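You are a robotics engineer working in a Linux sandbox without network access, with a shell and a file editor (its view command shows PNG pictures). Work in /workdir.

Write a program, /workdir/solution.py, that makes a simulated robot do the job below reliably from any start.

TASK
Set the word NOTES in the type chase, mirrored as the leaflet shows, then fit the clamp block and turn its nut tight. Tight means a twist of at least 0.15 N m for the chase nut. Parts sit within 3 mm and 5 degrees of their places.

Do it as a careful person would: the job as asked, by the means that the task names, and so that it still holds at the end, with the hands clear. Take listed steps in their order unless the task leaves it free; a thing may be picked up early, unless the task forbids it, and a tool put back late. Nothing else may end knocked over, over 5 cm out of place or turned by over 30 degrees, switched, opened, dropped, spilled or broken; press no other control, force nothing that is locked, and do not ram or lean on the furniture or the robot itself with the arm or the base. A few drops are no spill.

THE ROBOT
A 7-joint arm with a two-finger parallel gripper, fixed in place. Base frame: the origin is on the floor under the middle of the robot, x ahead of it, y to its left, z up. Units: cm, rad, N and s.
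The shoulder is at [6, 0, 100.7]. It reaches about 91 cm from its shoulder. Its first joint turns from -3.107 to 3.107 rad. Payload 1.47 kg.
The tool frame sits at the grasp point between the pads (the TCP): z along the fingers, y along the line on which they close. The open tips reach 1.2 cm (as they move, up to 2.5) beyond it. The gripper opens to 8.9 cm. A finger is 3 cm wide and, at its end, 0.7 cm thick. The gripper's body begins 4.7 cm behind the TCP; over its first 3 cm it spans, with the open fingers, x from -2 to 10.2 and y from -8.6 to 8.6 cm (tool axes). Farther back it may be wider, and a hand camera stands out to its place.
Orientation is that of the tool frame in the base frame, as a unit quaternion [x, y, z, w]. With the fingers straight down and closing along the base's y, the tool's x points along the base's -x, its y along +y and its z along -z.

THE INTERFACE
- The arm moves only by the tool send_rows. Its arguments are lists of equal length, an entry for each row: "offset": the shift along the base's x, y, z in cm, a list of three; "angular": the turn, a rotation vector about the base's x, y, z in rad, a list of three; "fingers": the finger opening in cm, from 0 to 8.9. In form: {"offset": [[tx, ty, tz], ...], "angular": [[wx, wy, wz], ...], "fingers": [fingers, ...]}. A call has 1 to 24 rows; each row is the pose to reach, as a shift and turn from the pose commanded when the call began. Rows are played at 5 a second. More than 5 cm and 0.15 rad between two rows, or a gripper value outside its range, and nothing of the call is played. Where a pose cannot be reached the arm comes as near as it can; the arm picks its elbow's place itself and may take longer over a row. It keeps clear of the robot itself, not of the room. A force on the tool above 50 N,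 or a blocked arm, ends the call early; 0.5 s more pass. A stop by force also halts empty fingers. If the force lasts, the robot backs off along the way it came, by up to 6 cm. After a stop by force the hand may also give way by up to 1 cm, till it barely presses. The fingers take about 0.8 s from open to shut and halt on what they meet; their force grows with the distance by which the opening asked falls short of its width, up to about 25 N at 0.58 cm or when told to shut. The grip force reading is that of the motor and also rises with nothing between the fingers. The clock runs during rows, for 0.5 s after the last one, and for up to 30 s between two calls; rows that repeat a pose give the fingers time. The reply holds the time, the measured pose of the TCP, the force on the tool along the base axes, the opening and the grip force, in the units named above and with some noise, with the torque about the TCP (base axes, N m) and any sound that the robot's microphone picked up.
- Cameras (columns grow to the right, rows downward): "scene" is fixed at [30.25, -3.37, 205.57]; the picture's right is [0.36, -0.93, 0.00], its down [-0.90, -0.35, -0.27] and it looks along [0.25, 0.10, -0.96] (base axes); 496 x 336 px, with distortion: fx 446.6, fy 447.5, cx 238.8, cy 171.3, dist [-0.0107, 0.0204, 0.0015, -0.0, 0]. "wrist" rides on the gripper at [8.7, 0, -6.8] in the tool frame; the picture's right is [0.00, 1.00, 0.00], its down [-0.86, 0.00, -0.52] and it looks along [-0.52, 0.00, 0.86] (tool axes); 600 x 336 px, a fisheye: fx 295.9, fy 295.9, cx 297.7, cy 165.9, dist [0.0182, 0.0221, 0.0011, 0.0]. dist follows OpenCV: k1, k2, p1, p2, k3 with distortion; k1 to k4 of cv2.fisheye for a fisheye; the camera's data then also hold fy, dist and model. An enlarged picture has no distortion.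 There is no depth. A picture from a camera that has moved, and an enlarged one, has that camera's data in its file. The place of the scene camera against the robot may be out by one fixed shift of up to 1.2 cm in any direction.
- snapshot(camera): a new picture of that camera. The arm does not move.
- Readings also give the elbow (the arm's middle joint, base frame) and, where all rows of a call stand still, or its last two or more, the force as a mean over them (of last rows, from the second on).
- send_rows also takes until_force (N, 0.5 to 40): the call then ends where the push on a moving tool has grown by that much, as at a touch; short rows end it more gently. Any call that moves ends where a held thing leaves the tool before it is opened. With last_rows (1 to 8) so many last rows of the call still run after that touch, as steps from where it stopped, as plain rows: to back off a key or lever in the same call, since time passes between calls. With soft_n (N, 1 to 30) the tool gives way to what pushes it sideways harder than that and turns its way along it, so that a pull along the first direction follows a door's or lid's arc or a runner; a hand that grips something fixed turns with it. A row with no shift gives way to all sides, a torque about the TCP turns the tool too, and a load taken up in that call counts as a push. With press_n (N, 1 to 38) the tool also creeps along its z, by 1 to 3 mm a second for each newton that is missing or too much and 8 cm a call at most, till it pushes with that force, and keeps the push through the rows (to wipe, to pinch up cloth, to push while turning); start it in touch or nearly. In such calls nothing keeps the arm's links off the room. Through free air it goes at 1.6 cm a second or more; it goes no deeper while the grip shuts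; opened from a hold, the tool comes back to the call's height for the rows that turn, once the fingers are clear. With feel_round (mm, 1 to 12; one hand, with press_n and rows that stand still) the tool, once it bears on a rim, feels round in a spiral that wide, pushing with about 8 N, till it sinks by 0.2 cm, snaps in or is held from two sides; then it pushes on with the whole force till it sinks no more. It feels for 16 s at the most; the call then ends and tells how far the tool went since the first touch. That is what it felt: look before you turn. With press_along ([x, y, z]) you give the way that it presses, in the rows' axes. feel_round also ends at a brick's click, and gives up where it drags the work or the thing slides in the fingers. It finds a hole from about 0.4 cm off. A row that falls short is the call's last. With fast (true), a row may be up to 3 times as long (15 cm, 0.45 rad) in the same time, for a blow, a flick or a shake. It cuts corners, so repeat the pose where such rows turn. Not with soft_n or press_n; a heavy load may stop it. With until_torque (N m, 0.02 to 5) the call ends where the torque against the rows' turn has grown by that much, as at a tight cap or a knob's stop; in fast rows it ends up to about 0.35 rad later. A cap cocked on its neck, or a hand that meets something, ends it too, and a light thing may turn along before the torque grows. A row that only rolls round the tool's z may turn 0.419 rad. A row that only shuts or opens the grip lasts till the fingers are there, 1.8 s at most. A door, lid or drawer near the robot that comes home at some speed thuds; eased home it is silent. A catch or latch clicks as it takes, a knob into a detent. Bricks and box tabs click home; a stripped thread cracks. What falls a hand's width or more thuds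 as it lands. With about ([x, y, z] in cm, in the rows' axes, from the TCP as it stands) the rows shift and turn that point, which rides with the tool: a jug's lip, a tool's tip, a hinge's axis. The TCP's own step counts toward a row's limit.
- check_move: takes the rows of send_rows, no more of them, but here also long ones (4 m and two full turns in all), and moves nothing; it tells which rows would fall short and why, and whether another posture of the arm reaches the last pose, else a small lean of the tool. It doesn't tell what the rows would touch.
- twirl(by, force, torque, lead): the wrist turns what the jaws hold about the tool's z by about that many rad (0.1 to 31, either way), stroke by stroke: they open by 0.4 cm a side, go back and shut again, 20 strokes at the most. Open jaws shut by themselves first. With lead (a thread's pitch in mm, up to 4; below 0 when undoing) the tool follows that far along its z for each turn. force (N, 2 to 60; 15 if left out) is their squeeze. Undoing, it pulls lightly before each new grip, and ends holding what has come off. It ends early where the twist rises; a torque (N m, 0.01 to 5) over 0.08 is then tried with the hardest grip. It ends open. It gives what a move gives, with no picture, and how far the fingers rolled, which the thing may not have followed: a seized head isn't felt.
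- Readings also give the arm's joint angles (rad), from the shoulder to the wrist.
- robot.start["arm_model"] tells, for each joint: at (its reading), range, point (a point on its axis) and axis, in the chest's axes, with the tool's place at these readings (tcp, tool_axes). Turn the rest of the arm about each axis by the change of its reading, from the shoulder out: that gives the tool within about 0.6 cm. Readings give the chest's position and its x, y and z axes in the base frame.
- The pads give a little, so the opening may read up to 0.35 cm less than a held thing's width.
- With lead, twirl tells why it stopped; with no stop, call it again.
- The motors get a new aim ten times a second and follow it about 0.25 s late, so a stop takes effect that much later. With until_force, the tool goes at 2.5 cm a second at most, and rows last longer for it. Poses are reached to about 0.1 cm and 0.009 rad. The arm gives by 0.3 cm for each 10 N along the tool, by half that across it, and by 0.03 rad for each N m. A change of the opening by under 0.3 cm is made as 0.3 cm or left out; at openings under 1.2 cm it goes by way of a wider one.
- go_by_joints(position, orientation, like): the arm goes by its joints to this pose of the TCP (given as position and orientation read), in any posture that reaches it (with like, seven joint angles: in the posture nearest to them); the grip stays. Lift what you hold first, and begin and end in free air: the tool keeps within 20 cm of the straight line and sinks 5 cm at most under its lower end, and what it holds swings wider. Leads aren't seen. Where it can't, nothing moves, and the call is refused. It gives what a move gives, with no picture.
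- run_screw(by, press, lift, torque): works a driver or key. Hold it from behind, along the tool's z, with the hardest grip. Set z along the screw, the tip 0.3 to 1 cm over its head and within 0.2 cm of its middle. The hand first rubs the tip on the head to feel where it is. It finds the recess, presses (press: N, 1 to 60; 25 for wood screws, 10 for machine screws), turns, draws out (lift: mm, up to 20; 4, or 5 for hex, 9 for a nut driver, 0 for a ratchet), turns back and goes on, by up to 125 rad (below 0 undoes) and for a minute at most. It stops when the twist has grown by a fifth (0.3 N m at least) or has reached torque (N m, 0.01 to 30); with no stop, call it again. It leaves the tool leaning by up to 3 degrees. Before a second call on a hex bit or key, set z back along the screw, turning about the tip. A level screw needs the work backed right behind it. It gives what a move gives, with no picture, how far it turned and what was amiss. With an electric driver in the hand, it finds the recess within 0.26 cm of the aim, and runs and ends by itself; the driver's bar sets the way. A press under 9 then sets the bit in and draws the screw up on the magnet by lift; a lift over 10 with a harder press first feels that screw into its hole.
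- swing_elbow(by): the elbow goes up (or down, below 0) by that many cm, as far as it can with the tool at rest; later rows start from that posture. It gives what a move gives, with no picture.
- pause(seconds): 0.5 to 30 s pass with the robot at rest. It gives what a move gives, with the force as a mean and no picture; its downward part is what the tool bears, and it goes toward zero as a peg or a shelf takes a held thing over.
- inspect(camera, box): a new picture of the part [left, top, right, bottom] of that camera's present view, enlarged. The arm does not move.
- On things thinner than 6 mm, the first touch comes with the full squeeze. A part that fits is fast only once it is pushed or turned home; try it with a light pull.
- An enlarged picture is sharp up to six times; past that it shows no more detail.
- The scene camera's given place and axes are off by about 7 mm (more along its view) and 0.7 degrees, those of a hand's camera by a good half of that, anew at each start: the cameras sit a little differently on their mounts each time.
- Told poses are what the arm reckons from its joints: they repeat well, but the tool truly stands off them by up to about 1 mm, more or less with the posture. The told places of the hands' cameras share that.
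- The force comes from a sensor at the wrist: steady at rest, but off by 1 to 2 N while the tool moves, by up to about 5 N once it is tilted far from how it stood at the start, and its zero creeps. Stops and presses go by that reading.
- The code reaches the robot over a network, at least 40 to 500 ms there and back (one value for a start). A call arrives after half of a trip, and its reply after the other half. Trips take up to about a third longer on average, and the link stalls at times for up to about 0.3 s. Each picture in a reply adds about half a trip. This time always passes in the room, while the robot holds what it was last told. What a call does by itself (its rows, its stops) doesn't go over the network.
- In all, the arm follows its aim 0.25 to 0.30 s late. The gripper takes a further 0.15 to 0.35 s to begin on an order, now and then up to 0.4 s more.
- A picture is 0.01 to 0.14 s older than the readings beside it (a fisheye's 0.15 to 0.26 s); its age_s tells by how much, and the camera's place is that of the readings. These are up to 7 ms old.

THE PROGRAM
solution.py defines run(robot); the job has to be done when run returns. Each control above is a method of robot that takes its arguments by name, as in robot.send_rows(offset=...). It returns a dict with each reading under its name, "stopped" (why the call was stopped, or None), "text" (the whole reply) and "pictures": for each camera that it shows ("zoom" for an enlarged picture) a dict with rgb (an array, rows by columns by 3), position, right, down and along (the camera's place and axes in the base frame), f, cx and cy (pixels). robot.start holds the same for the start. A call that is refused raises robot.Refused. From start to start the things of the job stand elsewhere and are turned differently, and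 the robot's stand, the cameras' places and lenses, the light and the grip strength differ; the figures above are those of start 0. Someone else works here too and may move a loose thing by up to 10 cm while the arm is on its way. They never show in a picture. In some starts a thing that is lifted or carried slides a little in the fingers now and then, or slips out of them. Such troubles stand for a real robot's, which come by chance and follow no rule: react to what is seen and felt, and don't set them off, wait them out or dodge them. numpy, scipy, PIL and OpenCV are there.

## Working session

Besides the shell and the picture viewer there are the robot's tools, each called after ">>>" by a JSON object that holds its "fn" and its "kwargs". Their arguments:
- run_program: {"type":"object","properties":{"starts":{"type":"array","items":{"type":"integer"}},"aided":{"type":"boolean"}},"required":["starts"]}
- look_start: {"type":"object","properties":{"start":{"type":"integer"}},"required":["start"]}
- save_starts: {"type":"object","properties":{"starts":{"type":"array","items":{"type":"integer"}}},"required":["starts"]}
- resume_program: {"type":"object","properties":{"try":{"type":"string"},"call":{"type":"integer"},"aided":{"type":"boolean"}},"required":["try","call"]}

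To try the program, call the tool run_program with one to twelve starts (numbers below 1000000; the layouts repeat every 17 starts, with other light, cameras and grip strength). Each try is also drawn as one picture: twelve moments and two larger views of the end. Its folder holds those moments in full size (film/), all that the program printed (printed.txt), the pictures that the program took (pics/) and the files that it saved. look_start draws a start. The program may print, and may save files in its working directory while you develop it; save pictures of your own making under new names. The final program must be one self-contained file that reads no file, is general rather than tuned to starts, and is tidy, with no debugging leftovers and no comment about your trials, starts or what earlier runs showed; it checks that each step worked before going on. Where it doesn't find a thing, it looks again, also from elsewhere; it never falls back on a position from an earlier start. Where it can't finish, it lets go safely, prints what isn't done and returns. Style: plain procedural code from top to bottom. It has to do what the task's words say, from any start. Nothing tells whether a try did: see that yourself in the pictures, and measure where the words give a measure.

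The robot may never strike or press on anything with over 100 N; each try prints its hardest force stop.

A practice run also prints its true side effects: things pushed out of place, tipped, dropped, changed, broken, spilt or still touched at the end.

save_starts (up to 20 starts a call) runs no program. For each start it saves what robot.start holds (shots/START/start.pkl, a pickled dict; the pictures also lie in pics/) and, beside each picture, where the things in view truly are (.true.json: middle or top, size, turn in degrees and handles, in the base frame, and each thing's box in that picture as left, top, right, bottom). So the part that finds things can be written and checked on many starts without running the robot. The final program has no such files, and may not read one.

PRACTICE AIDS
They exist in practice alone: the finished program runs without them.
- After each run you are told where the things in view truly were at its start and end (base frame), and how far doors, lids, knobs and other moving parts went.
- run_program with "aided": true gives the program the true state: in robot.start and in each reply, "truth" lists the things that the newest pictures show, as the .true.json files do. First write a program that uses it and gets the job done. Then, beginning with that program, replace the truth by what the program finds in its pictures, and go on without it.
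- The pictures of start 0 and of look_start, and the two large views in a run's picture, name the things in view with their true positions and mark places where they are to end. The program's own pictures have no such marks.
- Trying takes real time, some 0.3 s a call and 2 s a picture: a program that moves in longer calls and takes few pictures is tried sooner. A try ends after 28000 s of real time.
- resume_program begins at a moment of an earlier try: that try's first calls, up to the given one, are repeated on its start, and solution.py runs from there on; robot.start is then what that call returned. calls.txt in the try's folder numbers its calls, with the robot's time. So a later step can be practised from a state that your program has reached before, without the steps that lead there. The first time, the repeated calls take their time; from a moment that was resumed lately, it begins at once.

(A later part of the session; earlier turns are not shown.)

View /tmp/a.png

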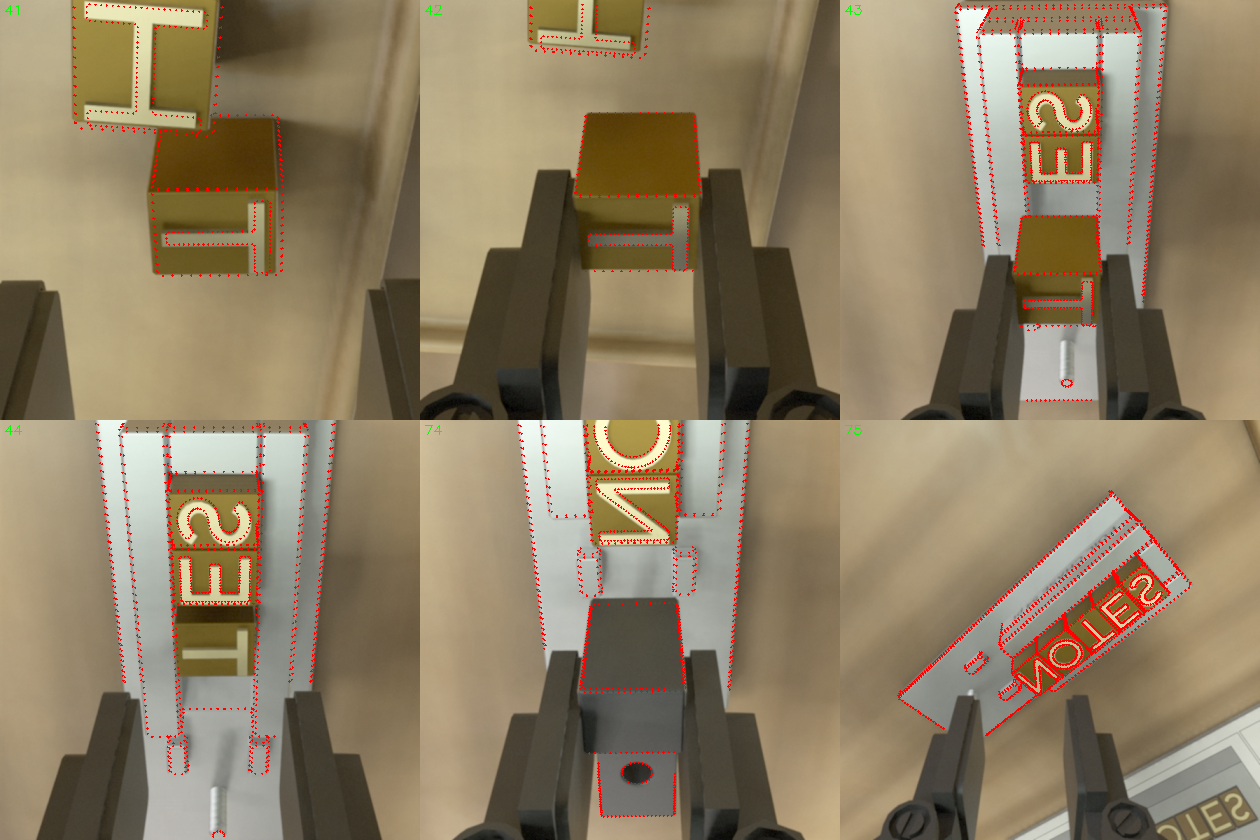

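```bash
cd /workdir && wc -l src/*.py && cat src/a_head.py src/d_motion.py
```

```text
  127 src/a_head.py
  221 src/b_models.py
  181 src/c_fit.py
  251 src/d_motion.py
  313 src/e_search.py
  494 src/f_work.py
 1587 total
"""Sets NOTES in the type chase, fits the clamp block and tightens its nut.

Units are cm, rad and N. A pose is a 4 x 4 matrix. Every part is found in the pictures of the
hand camera by laying the edges of a small model of it over them.

The chase's frame lies on the table under its middle, x running from the closed end to the stud.
Types and block have their x along the chase's when they sit in it, and their origin underneath.
"""
from dataclasses import dataclass
from itertools import product
from types import SimpleNamespace

import cv2
import numpy as np
from numpy.linalg import inv, norm
from scipy import ndimage
from scipy.spatial.transform import Rotation

WORD = "NOTES"

TYPE_WIDTH = dict(N=1.68, O=1.81, T=1.55, E=1.36, S=1.22, M=2.17, H=1.97)
TYPE_DEPTH, TYPE_HEIGHT, GLYPH_TOP = 1.87, 2.2, 2.3
CHANNEL_END, CHANNEL_FLOOR, CHANNEL_TOP = -7.5, 2.2, 3.4
PLATE_TOP, STUD_X, STUD_TOP = 0.8, 4.95, 2.73
BLOCK_FACE, BLOCK_HEAD, BLOCK_WIDTH, BLOCK_HEIGHT = -3.1, 1.6, 1.89, 2.8
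TONGUE_TOP, HOLE_X, BLOCK_PLAY = 0.6, 1.5, 0.18
NUT_RADIUS, NUT_HEIGHT, NUT_PITCH = 1.245, 1.4, 0.1
TRAY_FLOOR = 0.5
TIP = 2.5  # from the TCP to the finger tips at small openings
NUT_GRIP = TIP + 0.6  # the TCP over the nut's underside
PAD_CELL = 0.1
WRIST_BEHIND, WRIST_ASIDE, ARM_REACH = 24.67, 7.6, 64.0
LEAFLET_WIDTH, LEAFLET_HEIGHT, LEAFLET_LEAN = 42, 26.5, 0.35
CELL = 0.25  # of the maps of the table
LOOKOUTS = [(0, 50), (0.45, 50), (-0.45, 50), (-0.6, 36), (0, 36), (0.6, 36), (0.9, 46), (0.25, 58),
            (-0.25, 58), (-0.9, 46)]  # bearing from the middle of the work, and distance from the shoulder
CARRY_HEIGHT = 5.6  # over the table; the types in the chase stand 4.7 high
HUB_RADIUS, HUB_HEIGHT = 52, 18  # where the arm changes its posture: from the shoulder, and over the table
TILTS = (0, 0.25, -0.25, 0.5, -0.5, 0.65, 0.8, 0.95, 1.12)  # of the hand, about the line on which it closes
TIGHT, TWIST_ENOUGH = 0.15, 0.22  # N m


class Stuck(Exception):
    """The job cannot go on."""


class Slipped(Exception):
    """The part has left the fingers."""


# ---------------------------------------------------------------- geometry

def frame(place=(0, 0, 0), turn=(0, 0, 0)):
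    pose = np.eye(4)
    pose[:3, :3] = Rotation.from_rotvec(turn).as_matrix()
    pose[:3, 3] = place
    return pose


def flat(place, yaw):
    return frame(place, (0, 0, yaw))


def apply(pose, points):
    return np.asarray(points, float) @ pose[:3, :3].T + pose[:3, 3]


def turn_of(pose):
    return Rotation.from_matrix(pose[:3, :3]).as_rotvec()


def wrap(angle):
    return (angle + np.pi) % (2 * np.pi) - np.pi


def yaw_of(pose):
    """The heading of a part or of the hand, read from its y axis."""
    return np.arctan2(-pose[0, 1], pose[1, 1])


def hand_at(place, yaw, tilt=0.0):
    """The hand pointing down; a tilt above zero makes its camera look down more steeply."""
    return flat(place, yaw) @ frame(turn=(0, np.pi + tilt, 0))


def shifted(pose, shift):
    return frame(shift) @ pose


def leaned(pose, pivot, turn):
    return frame(pivot, turn) @ frame(-np.asarray(pivot)) @ pose


def gap(a, b):
    """The distance and the angle between two poses."""
    return norm(a[:3, 3] - b[:3, 3]), norm(turn_of(inv(a) @ b))


def mean_pose(poses, weights=None):
    turns = [turn_of(pose @ inv(poses[0])) for pose in poses]
    mean = frame(turn=np.average(turns, 0, weights)) @ poses[0]
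    mean[:3, 3] = np.average([pose[:3, 3] for pose in poses], 0, weights)
    return mean


def unit(vector):
    return vector / (norm(vector) + 1e-12)


def lean_of(pose):
    """How far a pose's z axis is from the vertical, up or down."""
    return np.arccos(min(abs(pose[2, 2]), 1))


def lattice(box, spacing):
    lines = [np.linspace(low, high, int((high - low) / spacing) + 2) for low, high in zip(box[0::2], box[1::2])]
    return np.stack(np.meshgrid(*lines), -1).reshape(-1, 3)


def corners(box):
    return np.array([(x, y, z) for x in box[0:2] for y in box[2:4] for z in box[4:6]], float)


UP = np.array([0.0, 0.0, 1.0])
MOUNT = frame((8.655, 0, -6.648), (0, -0.5434, 0)) @ flat((0, 0, 0), np.pi / 2)
NUDGES = [frame(step[:3], step[3:]) for step in 1e-3 * np.eye(6)]



# ---------------------------------------------------------------- moving

def note(job, reply):
    job.reply = reply
    job.hand = frame(reply["position"], Rotation.from_quat(reply["orientation"]).as_rotvec())
    job.width = reply["grip_width"]


def outward(job, place):
    """The level direction from the shoulder to a place."""
    return unit(np.array([*(place[:2] - job.shoulder[:2]), 0]))


def bearing(job, place):
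    return np.arctan2(*outward(job, place)[1::-1])


def last_joint(job, hand):
    """About where the arm's last joint stands at this pose; it cannot pass half a turn."""
    return wrap(bearing(job, hand[:3, 3]) - yaw_of(hand) - np.pi)


def stretch(job, hand):
    """How far from the shoulder the wrist has to be for this pose of the hand."""
    away = apply(inv(hand), job.shoulder) + (0, 0, WRIST_BEHIND)
    return np.hypot(norm(away[:2]) - WRIST_ASIDE, away[2])


def within_reach(job, hand):
    """The pose, leaned outward about the finger tips as far as the arm needs to get there."""
    pivot = apply(hand, (0, 0, TIP))
    for lean in np.arange(0, 1.0, 0.01):
        pose = leaned(hand, pivot, lean * np.cross(outward(job, pivot), UP))
        if stretch(job, pose) < ARM_REACH:
            break
    return pose


def things(job, but=None):
    """Every part whose place is known, with its pose."""
    poses = {**job.places, **{part: job.places[CHASE] @ seat for part, seat in job.seated.items()}}
    return [(part, pose) for part, pose in poses.items() if part is not but]


def leaflet_room(job, points):
    """How far the points stay from the leaflet and from the space behind it."""
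    if job.leaflet is None:
        return np.inf
    depth, side, height = apply(inv(job.leaflet), points).T
    before = height * np.sin(LEAFLET_LEAN) - depth * np.cos(LEAFLET_LEAN)
    return np.max([before, abs(side) - job.leaflet_half, height - LEAFLET_HEIGHT], 0).min() - 0.7


def room(job, hand, opening, but=None):
    """How far the hand would be from the nearest thing, at this pose and opening."""
    points = apply(hand, hand_points(opening))
    low = points[points[:, 2] < job.table + 8]
    least = min(leaflet_room(job, points), points[:, 2].min() - job.table)
    for part, pose in things(job, but) if len(low) else ():
        local, boxes = apply(inv(pose), low)[:, None], np.array(part.boxes)
        least = min(least, norm(np.maximum(boxes[:, 0::2] - local, local - boxes[:, 1::2]).clip(0), axis=2).min())
    return least


def possible(job, hand, opening, but=None, margin=0.1):
    """Whether the arm can take this pose with the hand and the wrist clear of everything."""
    pointing_out = hand[:3, 2] @ outward(job, hand[:3, 3])
    wrist_height = apply(hand, (0, 0, -WRIST_BEHIND))[2] - job.table - WRIST_ASIDE * max(pointing_out, 0)
    return (stretch(job, hand) < ARM_REACH + 0.3 and abs(last_joint(job, hand)) < 2.85
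            and pointing_out > -0.45 and wrist_height > 11
            and not any(np.less(gap(hand, missed), (7, 0.2)).all() for missed in job.out_of_reach)
            and room(job, hand, opening, but) > margin)


def path(job, start, goal, step=3.0):
    """Poses on the straight way to the goal, the hand turning the way round that its last joint allows."""
    turn = wrap(yaw_of(goal) - yaw_of(start))
    if abs(turn) > 0.3:
        swing = wrap(bearing(job, goal[:3, 3]) - bearing(job, start[:3, 3]))
        turn = swing + last_joint(job, start) - last_joint(job, goal)
    lean = turn_of(inv(start) @ flat((0, 0, 0), -turn) @ goal)
    shift = goal[:3, 3] - start[:3, 3]
    count = int(max(1, np.ceil(norm(shift) / step), np.ceil((abs(turn) + norm(lean)) / 0.14)))
    return [shifted(leaned(start, start[:3, 3], s * turn * UP) @ frame(turn=s * lean), s * shift)
            for s in np.arange(1, count + 1) / count]


def check_hold(job, hand_before):
    """Raises Slipped if the part is gone from the fingers, with hints at where it may have fallen."""
    told = "left the tool" in (job.reply["stopped"] or "")
    if job.held and (told or job.width < 0.9):
        hands = [job.hand] if told or gap(job.hand, hand_before)[0] < 6 else [hand_before, job.hand]
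        job.hints[job.held] = [apply(hand @ job.in_hand, job.held.middle) for hand in hands]
        job.held = None
        raise Slipped


def play(job, poses, **feel):
    """Sends the poses as rows. Tells whether the hand got to the last one."""
    for first in range(0, len(poses), 24):
        rows, before = poses[first:first + 24], job.hand
        note(job, job.robot.send_rows(offset=[(row[:3, 3] - job.aim[:3, 3]).tolist() for row in rows],
                                      angular=[turn_of(row @ inv(job.aim)).tolist() for row in rows],
                                      fingers=[float(job.opening)] * len(rows), **feel))
        distance, angle = gap(rows[-1], job.hand)
        arrived = not job.reply["stopped"] and distance < 0.5 and angle < 0.04
        job.aim = rows[-1] if arrived else job.hand
        check_hold(job, before)
        if not arrived:
            return False
    return True


def move(job, goal, step=3.0, **feel):
    return play(job, path(job, job.aim, goal, step) + [goal] * 2, **feel)


def rise(job, height):
    return move(job, within_reach(job, shifted(job.aim, height * UP)), 1.0)


def set_fingers(job, opening):
    job.opening = opening
    play(job, [job.aim] * 3)


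def tidy_elbow(job):
    """Swings the elbow back up if it has wandered to one side."""
    wrist = apply(job.hand, (0, 0, -WRIST_BEHIND))
    if abs(np.cross(outward(job, wrist), UP) @ (job.reply["elbow"] - job.shoulder)) > 7:
        note(job, job.robot.swing_elbow(by=25))


def carry_height(job):
    tops = [apply(pose, corners(box))[:, 2].max() for part, pose in things(job) for box in part.boxes]
    return max([job.table + CARRY_HEIGHT - 0.8] + tops) + 0.8


def glide(job, goal):
    """Goes to the goal over everything on the table and round the leaflet."""
    points = hand_points(max(job.opening, job.width))
    if job.held:
        points = np.vstack([points, apply(job.in_hand, job.held.points[::10])])
    height = carry_height(job)

    def raised(hand, drawn_in=0.0):
        lift = max(0, height - apply(hand, points)[:, 2].min())
        return within_reach(job, shifted(hand, lift * UP - drawn_in * outward(job, hand[:3, 3])))

    for drawn_in in (0, 8, 16, 24):
        stops = [job.aim, raised(job.aim), raised(job.aim, drawn_in), raised(goal, drawn_in), raised(goal)]
        way = [pose for a, b in zip(stops, stops[1:]) if sum(gap(a, b)) > 0.02 for pose in path(job, a, b)]
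        if all(leaflet_room(job, apply(pose, points)) > -0.3 for pose in way):
            break
    if not play(job, way + stops[-1:] * 2):
        return False
    tidy_elbow(job)
    return gap(job.aim, goal)[0] < 0.05 or move(job, goal, 0.8, until_force=6)


def is_high(job, hand):
    return hand[2, 3] > job.table + HUB_HEIGHT - 2


def hub(job, hand):
    """The pose in free air, high over the near part of the table, from which the arm goes out to this one."""
    beyond = norm(hand[:2, 3] - job.shoulder[:2]) - HUB_RADIUS
    if is_high(job, hand):
        return shifted(hand, -max(beyond, 0) * outward(job, hand[:3, 3]))
    place = hand[:3, 3] - beyond * outward(job, hand[:3, 3])
    return hand_at((*place[:2], job.table + HUB_HEIGHT), yaw_of(hand))


def go_by_joints(job, goal):
    """Goes through free air to the goal, in the posture with the elbow up, if the arm can."""
    before, like = job.hand, [bearing(job, goal[:3, 3]), 0, 0, 1.9, 0, 1, last_joint(job, goal)]
    try:
        note(job, job.robot.go_by_joints(position=goal[:3, 3].tolist(), like=like,
                                         orientation=Rotation.from_matrix(goal[:3, :3]).as_quat().tolist()))
    except job.robot.Refused:
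        return
    job.aim = job.hand if job.reply["stopped"] else goal
    check_hold(job, before)


def travel(job, goal):
    """Goes to the goal, taking a new posture where the upper arm could roll over. Tells whether it got there."""
    _, arm_lean, arm_roll = job.reply["joint angles"][:3]
    for new_posture in (is_high(job, goal) or arm_lean < 0.1 or abs(arm_roll) > 0.9, True):
        if new_posture:
            glide(job, hub(job, job.aim))
            if is_high(job, job.hand):
                go_by_joints(job, hub(job, goal))
        if glide(job, goal):
            return True
        if job.reply["stopped"]:
            return False
    job.out_of_reach.append(goal)
    return False


# ---------------------------------------------------------------- looking

def take_picture(job, points=None):
    """A picture of the hand camera, enlarged on the points if any are given."""
    if points is None:
        data = job.robot.snapshot(camera="wrist")["pictures"]["wrist"]
    else:
        job.lens.eye = job.hand @ MOUNT @ job.correction
        pixels, size = project(job.lens, points), np.array(job.lens.tone.shape[1::-1])
        low = np.floor(pixels.min(0)).clip(0, size - 30)
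        high = np.ceil(pixels.max(0)).clip(low + 30, size)
        data = job.robot.inspect(camera="wrist", box=[int(v) for v in (*low, *high)])["pictures"]["zoom"]
    picture = as_picture(data, job.correction)
    picture.shades = [(finger_boxes(job.width, 0.15) + [(-3, 4.2, -7, 7, -12, -4.7)], picture.hand)]
    if job.held:
        picture.held = [(job.held, picture.hand @ job.in_hand)]
    return picture


def around(part, pose, margin):
    """The corners of a box round a part."""
    return apply(pose, corners(np.stack([part.points.min(0) - margin, part.points.max(0) + margin], 1).ravel()))


def side_views(job, points, yaws, count):
    """Close pictures of the points, with the hand at the first of these headings that the arm can take."""
    pictures = []
    for yaw in yaws:
        hand = hand_at((0, 0, 0), yaw)
        hand = within_reach(job, shifted(hand, points.mean(0) - apply(hand @ MOUNT, (0, 0, 20))))
        if len(pictures) < count and possible(job, hand, job.opening) and travel(job, hand):
            pictures.append(take_picture(job, points))
    return pictures


def calibrate(job):
    """Finds how the hand camera sits on its mount from where it sees the fingers. Tells whether it could."""
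    set_fingers(job, 4.5)
    fingers = finger_model(job.width)
    picture = take_picture(job, apply(job.hand, corners((-1.8, 1.8, -3.5, 3.5, -1, 2.7))))
    picture.shades = []
    nominal = picture.hand @ frame((0, 0, tip_of(job.width)))
    guesses = [(fingers, nominal @ frame((0, 0, z))) for z in (-0.6, -0.3, 0, 0.3, 0.6)]
    seen = slide(guesses, picture, 0.9, 0.06, axes=nominal[:3, :2].T)[0][1]
    share, seen = fit(fingers, seen, picture, (1, 1, 1, 0.02, 0, 0.02), (), (0.15, 0.1, 0.07, 0.05, 0.035, 0.035))
    job.correction = inv(picture.told) @ nominal @ inv(seen) @ picture.eye
    set_fingers(job, 8.9)
    return share > 0.85
```

```bash
cd /workdir && cat src/f_work.py
```

```text
# ---------------------------------------------------------------- taking a part and putting it down

def between_pads(part, in_hand):
    """A part's pose in the hand once the pads have squared it up and centred it."""
    if part is NUT:
        in_hand = in_hand @ flat((0, 0, 0), np.arctan2(-in_hand[1, 0], in_hand[1, 1]))
    across = max([*in_hand[:3, :3].T, *-in_hand[:3, :3].T], key=lambda axis: axis[1])
    middle = apply(in_hand, part.middle)
    return shifted(leaned(in_hand, middle, np.cross(across, (0, 1, 0))), (0, -middle[1], 0))


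def best_rest(part, in_hand):
    """How a part held like this is best put down: the turns that it then still needs, and that way to lie."""
    for turns, rest in RESTS[part]:
        hand = rest @ inv(in_hand)
        if hand[2, 2] < -0.39 and abs(hand[2, 1]) < 0.2 and apply(hand, HAND_CORNERS)[:, 2].min() > 0.1:
            return turns, rest
    return np.inf, max((rest for _, rest in RESTS[part]), key=lambda rest: -(rest @ inv(in_hand))[2, 2])


def seating_grips(job, part, pose):
    """Poses of the hand, each with the part's width, in which it can take the part straight to its seat."""
    chase = job.places[CHASE]
    if part is NUT:
        yaws = yaw_of(chase) + np.array(sorted(np.arange(-3, 3.1, 0.25), key=abs))
        hands = [hand_at(apply(pose, (0, 0, NUT_GRIP)), yaw) for yaw in yaws]
    else:
        place = (part.boxes[0][0] + 1.75, 0, TIP + (1.4 if part is BLOCK else 1.3))
        hands = [pose @ hand_at(place, yaw) for yaw in (0, np.pi)]
        hands = [hand for hand in hands if possible(job, chase @ SEATS[part] @ inv(pose) @ hand, 2, part, 0.02)]
    return [(hand, 2 * part.boxes[0][3] + (0.28 if part is NUT else 0)) for hand in
            (within_reach(job, hand) for hand in hands) if lean_of(hand) < 0.065 and upright(pose)]


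def other_grips(job, part, pose):
    """Every other way to take the part by two opposite faces, those first that help most to stand it up."""
    low, high = np.array(part.boxes[0][0::2]), np.array(part.boxes[0][1::2])
    shifts = [frame((aside, 0, depth - TIP))
              for aside, depth in product(np.arange(-2.1, 2.2, 0.3), np.arange(-0.9, 1.1, 0.15))]
    middle, floor, grips = apply(pose, part.middle), lowest(part, pose), []
    if part is NUT:
        sides = [(pose @ flat((0, 0, 0), spin), 1) for spin in np.arange(16) * np.pi / 16]
    else:
        sides = [(pose, axis) for axis in range(3)]
    for (spun, axis), sign, tilt in product(sides, (1, -1), TILTS):
        x, y, z = sign * spun[:3, axis]
        if abs(z) > (0.2 if part is NUT else 0.6):
            continue
        centred = hand_at(middle, np.arctan2(-x, y)) @ frame(turn=(-np.arcsin(z), 0, 0)) @ frame(turn=(0, tilt, 0))
        for hand in centred @ shifts if stretch(job, centred) < ARM_REACH + 3 else ():
            pad = apply(inv(spun) @ hand, PAD)
            touched = pad[((pad > low) & (pad < high)).all(1)]
            area = len(touched) * PAD_CELL ** 2
            if area > 0.2 and apply(hand, HAND_CORNERS)[:, 2].min() > floor + 0.25:
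                cost = (20 * best_rest(part, inv(hand) @ spun)[0] + 2 / min(area, 2) + 0.7 * abs(tilt) + 3 * abs(z)
                        + norm(touched.mean(0) - part.middle))
                grips.append((cost, hand, high[axis] - low[axis] + (0.28 if part is NUT else 0)))
    return [grip[1:] for grip in sorted(grips, key=lambda grip: grip[0]) if grip[0] < np.inf]


def plan_grip(job, part):
    """The pose of the hand and the opening for taking the part."""
    for find_grips in (seating_grips, other_grips):
        grips = find_grips(job, part, job.places[part])
        for (spare, margin), (hand, width) in product(((1.1, 0.15), (0.5, 0.04)), grips):
            if possible(job, hand, width + spare, margin=margin):
                return hand, width + spare
    raise Stuck("there is no room to take the " + part.name)


def look_closely(job, part):
    """Checks that the part is where it was seen, and fixes its pose."""
    pose, others = job.places[part], [(other, was) for other, was in things(job, part) if other is not TRAY]
    middle = apply(pose, part.middle)
    picture = take_picture(job, around(part, pose, 1.4))
    if part in TYPES.values() and upright(pose):
        guesses = [guess for rival in loose(job, TYPES.values()) for guess in turned(rival, pose, middle, 4)]
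    else:
        guesses = [(part, leaned(pose, middle, yaw * UP)) for yaw in (0, -0.04, 0.04, -0.08, 0.08)]
    share, found, seen = best_fit(guesses, picture, 0.8, 0.07, others)
    if found is not part or share < (0.7 if part in TYPES.values() and upright(pose) else 0.55):
        return False
    level = job.table + TRAY_FLOOR * (abs(apply(inv(job.places[TRAY]), middle)[:2]) < (10.5, 7)).all()
    if gap(seen, at_level(picture, part, seen, level))[0] < 0.35:
        seen = at_level(picture, part, seen, level)
    if part in TWO_WAY_TYPES and upright(pose) and seen[:3, 1] @ job.letters_up < 0:
        seen = seen @ flat((0, 0, 0), np.pi)
    job.places[part] = seen
    return True


def look_in_hand(job, picture=None):
    """Sees how the part lies between the fingers. Tells whether that could be made out."""
    part = job.held
    if picture is None:
        picture = take_picture(job, around(part, job.hand @ job.in_hand, 1.4))
    hand, expected = picture.hand, picture.hand @ job.in_hand
    along_part = abs(job.in_hand[:3, :3].T)
    slack = np.r_[along_part @ (0.1, 0.1, 0.002), along_part @ (0.05, 0.001, 0.05)]
    share, pose = fit(part, expected, picture, slack)
    merit, pads = share, apply(hand, (0, 0, TIP - 0.4))
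    starts = []
    for turns in ([0], np.arange(-0.6, 0.61, 0.05)):
        guesses = [(part, leaned(expected, pads, turn * hand[:3, 1])) for turn in turns]
        starts += slide(guesses, picture, 1.2, 0.06, axes=hand[:3, :3].T[::2])[:3]
    for _, guess in starts:
        slid_share, slid = fit(part, guess, picture, (0.2, 0.2, 0.2, 0.06, 0.06, 0.06))
        distance, angle = gap(slid, expected)
        slid_merit = slid_share - 0.04 - 0.1 * min(distance + 2 * angle, 1.5)
        if slid_merit > merit:
            merit, share, pose = slid_merit, slid_share, slid
    if share > 0.6:
        job.in_hand = inv(hand) @ pose
        picture.held = [(part, pose)]
    return share > 0.6


def pick_up(job, part):
    """Checks the part's place from close by and lifts it. Tells whether it is in the hand."""
    planned, opening = plan_grip(job, part)
    job.opening = opening + 1
    hovers = [within_reach(job, shifted(planned, height * UP)) for height in (2.6, 4, 6)]
    if not travel(job, next((hover for hover in hovers if possible(job, hover, job.opening, margin=0.6)), hovers[-1])):
        return False
    if not look_closely(job, part):
        print("The", part.name, "is not where it was seen.")
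        lose(job, part)
        return False
    hand, opening = plan_grip(job, part)
    job.opening = opening
    if gap(planned, hand)[1] > 0.3 and not travel(job, within_reach(job, shifted(hand, 2.6 * UP))):
        return False
    move(job, within_reach(job, shifted(hand, (job.aim[2, 3] - hand[2, 3]) * UP)))
    if not move(job, hand, 0.4, until_force=4):
        if not job.reply["stopped"]:
            job.out_of_reach.append(hand)
        elif gap(job.hand, hand)[0] < 0.35:
            rise(job, 0.15)
    if gap(job.hand, hand)[0] < 0.5:
        set_fingers(job, 0)
    if not (job.opening == 0 and job.width > 0.9):
        print("The fingers did not get the", part.name + ".")
        set_fingers(job, opening)
        rise(job, 4)
        lose(job, part)
        return False
    job.held, job.in_hand = part, between_pads(part, inv(job.hand) @ job.places.pop(part))
    job.sure.pop(part)
    rise(job, 2.5)
    return True


def let_go(job):
    job.held = None
    set_fingers(job, job.width + 1.0)


def free_spots(job):
    """Places on the bare table with room round them and in easy reach, best first."""
    places = job.ground[::8, ::8].reshape(-1, 3) * (1, 1, 0) + job.table * UP
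    clearance = np.min([norm((places - pose[:3, 3])[:, :2], axis=1) - part.radius for part, pose in things(job)], 0)
    off_reach = (abs(norm(places[:, :2] - job.shoulder[:2], axis=1) - 50) - 6).clip(0)
    way = norm(places[:, :2] - job.hand[:2, 3], axis=1)
    merit = clearance.clip(max=13) + table_margin(job, places).clip(max=12) - 0.5 * off_reach - 0.15 * way
    fit_for_use = (clearance > 4) & (table_margin(job, places) > 4)
    return places[fit_for_use][np.argsort(-merit[fit_for_use])]


def put_down(job):
    """Puts the part on the bare table, as upright as this grip allows and turned so that the next grip is easy."""
    part = job.held
    rest = best_rest(part, job.in_hand)[1]
    pivot_axis = (rest @ inv(job.in_hand))[:3, 1] if abs(rest[2, 2]) > 0.95 else np.cross(rest[:3, 2], UP)
    tried = []
    for spot, flip in product(free_spots(job), (0, np.pi)):
        pose = flat(spot, bearing(job, spot) - np.arctan2(pivot_axis[1], pivot_axis[0]) + flip) @ rest
        hand = pose @ inv(job.in_hand)
        if len(tried) == 3 or any(norm(spot - other) < 8 for other in tried):
            continue
        if possible(job, shifted(hand, 2 * UP), job.width + 1, margin=1):
            tried.append(spot)
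            if travel(job, shifted(hand, 1.0 * UP)):
                move(job, shifted(hand, -0.8 * UP), 0.15, until_force=3)
            if job.reply["stopped"] and gap(job.hand, hand)[0] < 1.5:
                note_place(job, part, pose, 1)
                job.letters_up = pose[:3, 1]
                let_go(job)
                rise(job, 2.5)
                return
    raise Stuck("there is no free place for the " + part.name)


# ---------------------------------------------------------------- putting it into the chase

def nut_heading(job):
    """The hand's heading along the chase that leaves the last joint more room to turn."""
    chase = job.places[CHASE]
    return min(yaw_of(chase) + np.array([0, np.pi]), key=lambda yaw: (
        abs(last_joint(job, hand_at(chase[:3, 3], yaw))) + 0.8 * (1 - np.cos(yaw - yaw_of(chase)))))


def seat_pose(job, x, y, z):
    """The pose of the hand that holds the part this far from its seat."""
    seat = job.places[CHASE] @ SEATS[job.held] @ frame((x, y, z))
    hand = seat @ inv(job.in_hand)
    return leaned(hand, seat[:3, 3], (nut_heading(job) - yaw_of(hand)) * UP) if job.held is NUT else hand


def can_seat(job):
    """Whether the part lies in the hand so that it can be let go at its seat, or just short of it."""
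    hand = seat_pose(job, 0.1, 0, 0.2)
    return hand[2, 2] < -0.985 and possible(job, hand, job.width, margin=0.02)


def from_seat(job):
    """Where the part in the hand is, along the chase's axes and from its seat."""
    return (inv(job.places[CHASE] @ SEATS[job.held]) @ job.hand @ job.in_hand)[:3, 3]


def chase_in_picture(job, picture):
    """Checks that the chase is where it was, and trims its pose to this view."""
    chase = job.places[CHASE]
    others = [(part, pose) for part, pose in things(job, CHASE) if part is not TRAY] + picture.held
    slid = slide([(CHASE, chase)], picture, 0.6, 0.06, others)[0][1]
    share, seen = max((fit(CHASE, start, picture, (0.05, 0.1, 0.003, 0, 0, 0.005), others) for start in (chase, slid)),
                      key=lambda entry: entry[0])
    if share > 0.55:
        job.places[CHASE] = seen
    return share > 0.55


def hover_over_seat(job, lead):
    """Brings the part over its seat and sees it and the chase in one picture. Tells whether all is fit to go on."""
    for _ in range(3):
        seat = job.places[CHASE] @ SEATS[job.held]
        if not travel(job, seat_pose(job, lead, 0, carry_height(job) - seat[2, 3])):
            return False
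        picture = take_picture(job, apply(seat, corners((-4.5, 4, -3.2, 3.2, -1, 5.5))))
        if not look_in_hand(job, picture):
            return False
        if chase_in_picture(job, picture):
            return can_seat(job)
        print("The chase is not where it was seen.")
        lose(job, CHASE)
        measure_chase(job)
    return False


def push_home(job):
    """Slides a type along the channel until it meets the end or the type before it."""
    rise(job, 0.06)
    move(job, shifted(job.aim, -(from_seat(job)[0] + 0.45) * job.places[CHASE][:3, 0]), 0.06, until_force=2.5)


def feel_for_word(job):
    """Brings the block's face against the last type, which tells how the block lies in the hand along the chase."""
    if not move(job, shifted(job.aim, -1.4 * job.places[CHASE][:3, 0]), 0.06, until_force=2.5):
        job.in_hand = job.in_hand @ frame((-from_seat(job)[0] - BLOCK_PLAY, 0, 0))


def insert(job):
    """Lowers the part onto its seat, trying round it where it does not go in. Tells whether it got there."""
    part = job.held
    if part in TYPES.values():
        lead, mouth, deep_enough = 0.3, CHANNEL_TOP, 0.5
        offsets = [(0.3, y) for y in (0, 0.1, -0.1, 0.2, -0.2)] + [(0.9, y) for y in (0, 0.12, -0.12)]
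    else:
        lead, mouth, deep_enough = (0.0, STUD_TOP, 0.3) if part is NUT else (0.7, STUD_TOP, 0.7)
        offsets = sorted(product(0.14 * np.arange(-2, 3), (0, 0.12, -0.12)), key=norm)
    if not hover_over_seat(job, lead):
        return False
    start, above = from_seat(job)[2], mouth + 0.3 - SEATS[part][2, 3]
    if not move(job, seat_pose(job, lead, 0, above), 0.3, until_force=4):
        above = from_seat(job)[2] + 0.3
        rise(job, 0.3)
    lag = job.places[CHASE][:3, :2].T @ (job.aim[:3, 3] - job.hand[:3, 3])
    if part is BLOCK:
        feel_for_word(job)
    for x, y in offsets + lag:
        move(job, seat_pose(job, x, y, above), 0.3)
        move(job, seat_pose(job, x, y, -0.6), 0.12, until_force=4)
        if from_seat(job)[2] < deep_enough:
            if part in TYPES.values():
                push_home(job)
            return True
        rise(job, above - from_seat(job)[2])
    rise(job, start - above)
    return False


def off_seat(part, offset):
    """Whether a part that lies off its seat by this much is out of place."""
    turn = 0 if part is NUT else abs(wrap(yaw_of(offset) * 2) / 2 if part in TWO_WAY_TYPES else yaw_of(offset))
    return norm(offset[:2, 3]) > 0.22 or abs(offset[2, 3]) > 0.45 or turn > 0.06 or not upright(offset)


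def seen_at_seat(job, part, seat, picture):
    """The part's pose if the picture shows it at this seat of the chase, else None."""
    others = [(other, pose) for other, pose in things(job, part) if other is not TRAY]
    pose = slide([(part, job.places[CHASE] @ seat)], picture, 0.5, 0.06, others)[0][1]
    share, pose = fit(part, pose, picture, (0.2, 0.2, 0.02, 0, 0, 0 if part is NUT else 0.05), others)
    return pose if share > 0.55 and not off_seat(part, inv(job.places[CHASE] @ seat) @ pose) else None


def look_again(job, part):
    """Looks for a part that does not show at its seat, first there and from all sides."""
    place = apply(job.places[CHASE] @ SEATS[part], part.middle)
    lose(job, part)
    examine(job, part, place)
    if part not in job.sure:
        job.hints[part] = [place]


def leave_at_seat(job):
    """Lets go of the part and checks that it has stayed at its seat."""
    part = job.held
    let_go(job)
    rise(job, 3.0)
    picture = take_picture(job, around(part, job.places[CHASE] @ SEATS[part], 2.5))
    chase_in_picture(job, picture)
    pose = seen_at_seat(job, part, SEATS[part], picture)
    if pose is None:
        look_again(job, part)
    else:
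        note_place(job, part, pose, 1)


def set_part(job, part):
    """Gets one part to its seat, wherever and however it lies."""
    job.letters_up = job.places[TRAY][:3, 1]
    for _ in range(24):
        try:
            if CHASE not in job.sure:
                measure_chase(job)
            search(job, part)
            if not off_seat(part, inv(job.places[CHASE] @ SEATS[part]) @ job.places[part]):
                job.seated[part] = inv(job.places[CHASE]) @ job.places.pop(part)
                return
            if not pick_up(job, part):
                continue
            if not (look_in_hand(job) and can_seat(job)):
                put_down(job)
            elif insert(job):
                leave_at_seat(job)
            else:
                print("The", part.name, "did not go in; it is taken anew.")
                put_down(job)
                measure_chase(job)
        except Slipped:
            print("The", part.name, "has slipped out of the fingers.")
            set_fingers(job, 3)
            lose(job, part)
    raise Stuck("the " + part.name + " would not go in")


def misplaced(job):
    """The parts that have been set but that a new look at the chase does not show at their seats."""
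    measure_chase(job)
    chase = job.places[CHASE]
    pictures = side_views(job, around(CHASE, chase, 1.0), yaw_of(chase) + np.array([0, 3.1, 0.8, -0.8]), 2)
    return [part for part, seat in job.seated.items()
            if all(seen_at_seat(job, part, seat, picture) is None for picture in pictures)]


def set_word(job):
    """Sets the types from the closed end of the chase on, and sets anew any that a look at the row finds amiss."""
    for _ in range(3):
        for part in SEATS:
            if part in TYPES.values() and part not in job.seated:
                set_part(job, part)
        amiss = misplaced(job)
        if not amiss:
            return
        for part in amiss:
            del job.seated[part]
            look_again(job, part)
    raise Stuck("the types do not stay in their places")


# ---------------------------------------------------------------- the nut

def on_nut(nut, roll, further=0.0):
    """The pose of the hand round the nut, rolled clockwise and as far down as the nut has been turned."""
    return nut.top @ frame((0, 0, NUT_PITCH * min((nut.turned + further) / (2 * np.pi), 7)), (0, 0, roll))


def free_roll(job, nut, sign):
    """How far the hand can roll this way round the nut."""
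    rolls = sign * np.arange(0, 1.6, 0.04)
    blocked = [not possible(job, shifted(on_nut(nut, roll), -0.6 * UP), 3.0, NUT, 0.05) for roll in rolls[1:]]
    return rolls[(blocked + [True]).index(True)]


def roll_back(job, nut):
    """Opens the fingers and rolls back by a whole number of the nut's eight flats."""
    back = nut.roll - (nut.roll - nut.first) // (np.pi / 4) * (np.pi / 4)
    set_fingers(job, 3.0)
    play(job, [on_nut(nut, roll) for roll in np.linspace(nut.roll, back, 9)[1:]] + [on_nut(nut, back)] * 2)
    nut.roll = back


def roll_on(job, nut, roll, **feel):
    """Turns the nut on until the hand has this roll. Tells whether it got there."""
    rolls = np.linspace(nut.roll, roll, int((roll - nut.roll) / 0.2) + 2)[1:]
    arrived = play(job, [on_nut(nut, roll, roll - nut.roll) for roll in rolls], **feel)
    reached = wrap(yaw_of(nut.top) - yaw_of(job.aim))
    nut.roll, nut.turned = reached, nut.turned + reached - nut.roll
    return arrived


def grip_nut(job):
    set_fingers(job, 0)
    if job.width < 2:
        raise Stuck("the nut has come off the stud")


def tighten(job, nut):
    """Turns on in short rolls until the twist is ample or pries the fingers open. Gives the greatest twist."""
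    roll_back(job, nut)
    at_rest, twist = job.reply["moment"][2], 0.0
    grip_nut(job)
    across_flats = job.width
    while twist < TWIST_ENOUGH and job.width < across_flats + 0.09 and nut.roll + 0.19 < nut.last:
        if not roll_on(job, nut, nut.roll + 0.19):
            break
        twist, across_flats = max(twist, job.reply["moment"][2] - at_rest), min(across_flats, job.width)
    return twist


def turn_nut_tight(job):
    """Runs the nut down in strokes and tightens it. Gives the twist that it took."""
    stud = job.places[CHASE] @ flat((*job.seated[NUT][:2, 3], SEATS[NUT][2, 3]), 0)
    nut = SimpleNamespace(top=hand_at(apply(stud, (0, 0, NUT_GRIP)), nut_heading(job)), roll=0.0, turned=0.0)
    nut.first, nut.last = free_roll(job, nut, -1), free_roll(job, nut, 1)
    job.opening, twist, tightenings = 3.4, 0.0, 0
    if not (travel(job, shifted(nut.top, 3 * UP)) and move(job, nut.top, 0.4, until_force=4)):
        raise Stuck("the fingers cannot get round the nut")
    while nut.turned < 10 * 2 * np.pi and twist < TIGHT + 0.04 and tightenings < 4:
        roll_back(job, nut)
        grip_nut(job)
        if not roll_on(job, nut, nut.last, until_torque=0.1):
            twist, tightenings = max(twist, tighten(job, nut)), tightenings + 1
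    let_go(job)
    rise(job, 4)
    job.seated[NUT] = frame((STUD_X, 0, SEATS[BLOCK][2, 3] + TONGUE_TOP))
    return twist


# ---------------------------------------------------------------- the job

def stand_clear(job):
    """Puts down what is still in the hand and lifts the hand away from the work."""
    try:
        if job.held:
            put_down(job)
    except (Stuck, Slipped, job.robot.Refused):
        move(job, shifted(job.aim, (job.table - job.aim[2, 3]) * UP), 0.5, until_force=3)
    if job.opening == 0:
        let_go(job)
    rise(job, max(job.table + 20 - job.aim[2, 3], 0))


def begin(robot):
    job = SimpleNamespace(robot=robot, opening=8.9, held=None, in_hand=None, places={}, sure={}, hints={}, seated={},
                          lens=as_picture(robot.start["pictures"]["wrist"]), correction=np.eye(4), lookouts=0,
                          shoulder=np.add(robot.start["chest position"], robot.start["arm_model"]["point"][1]),
                          leaflet=None, paper=False, wood=False, out_of_reach=[])
    note(job, robot.start)
    job.aim = job.hand
    job.table = job.shoulder[2] - 25
    eye, along = (np.array(robot.start["pictures"]["scene"][key]) for key in ("position", "along"))
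    job.middle = (eye + along * (job.table - eye[2]) / along[2])[:2]
    return job


def run(robot):
    job, twist = begin(robot), 0.0
    try:
        look_around(job)
        set_word(job)
        set_part(job, BLOCK)
        set_part(job, NUT)
        twist = turn_nut_tight(job)
        for part in misplaced(job):
            del job.seated[part]
    except (Stuck, Slipped, robot.Refused) as trouble:
        print("Stopped:", trouble)
    stand_clear(job)
    left = [f"the {part.name} is not in its place" for part in SEATS if part not in job.seated]
    if twist < TIGHT:
        left.append("the nut is not tight")
    print("Not done: " + "; ".join(left) if left else f"{WORD} is set and clamped; the nut took {twist:.2f} N m.")
```

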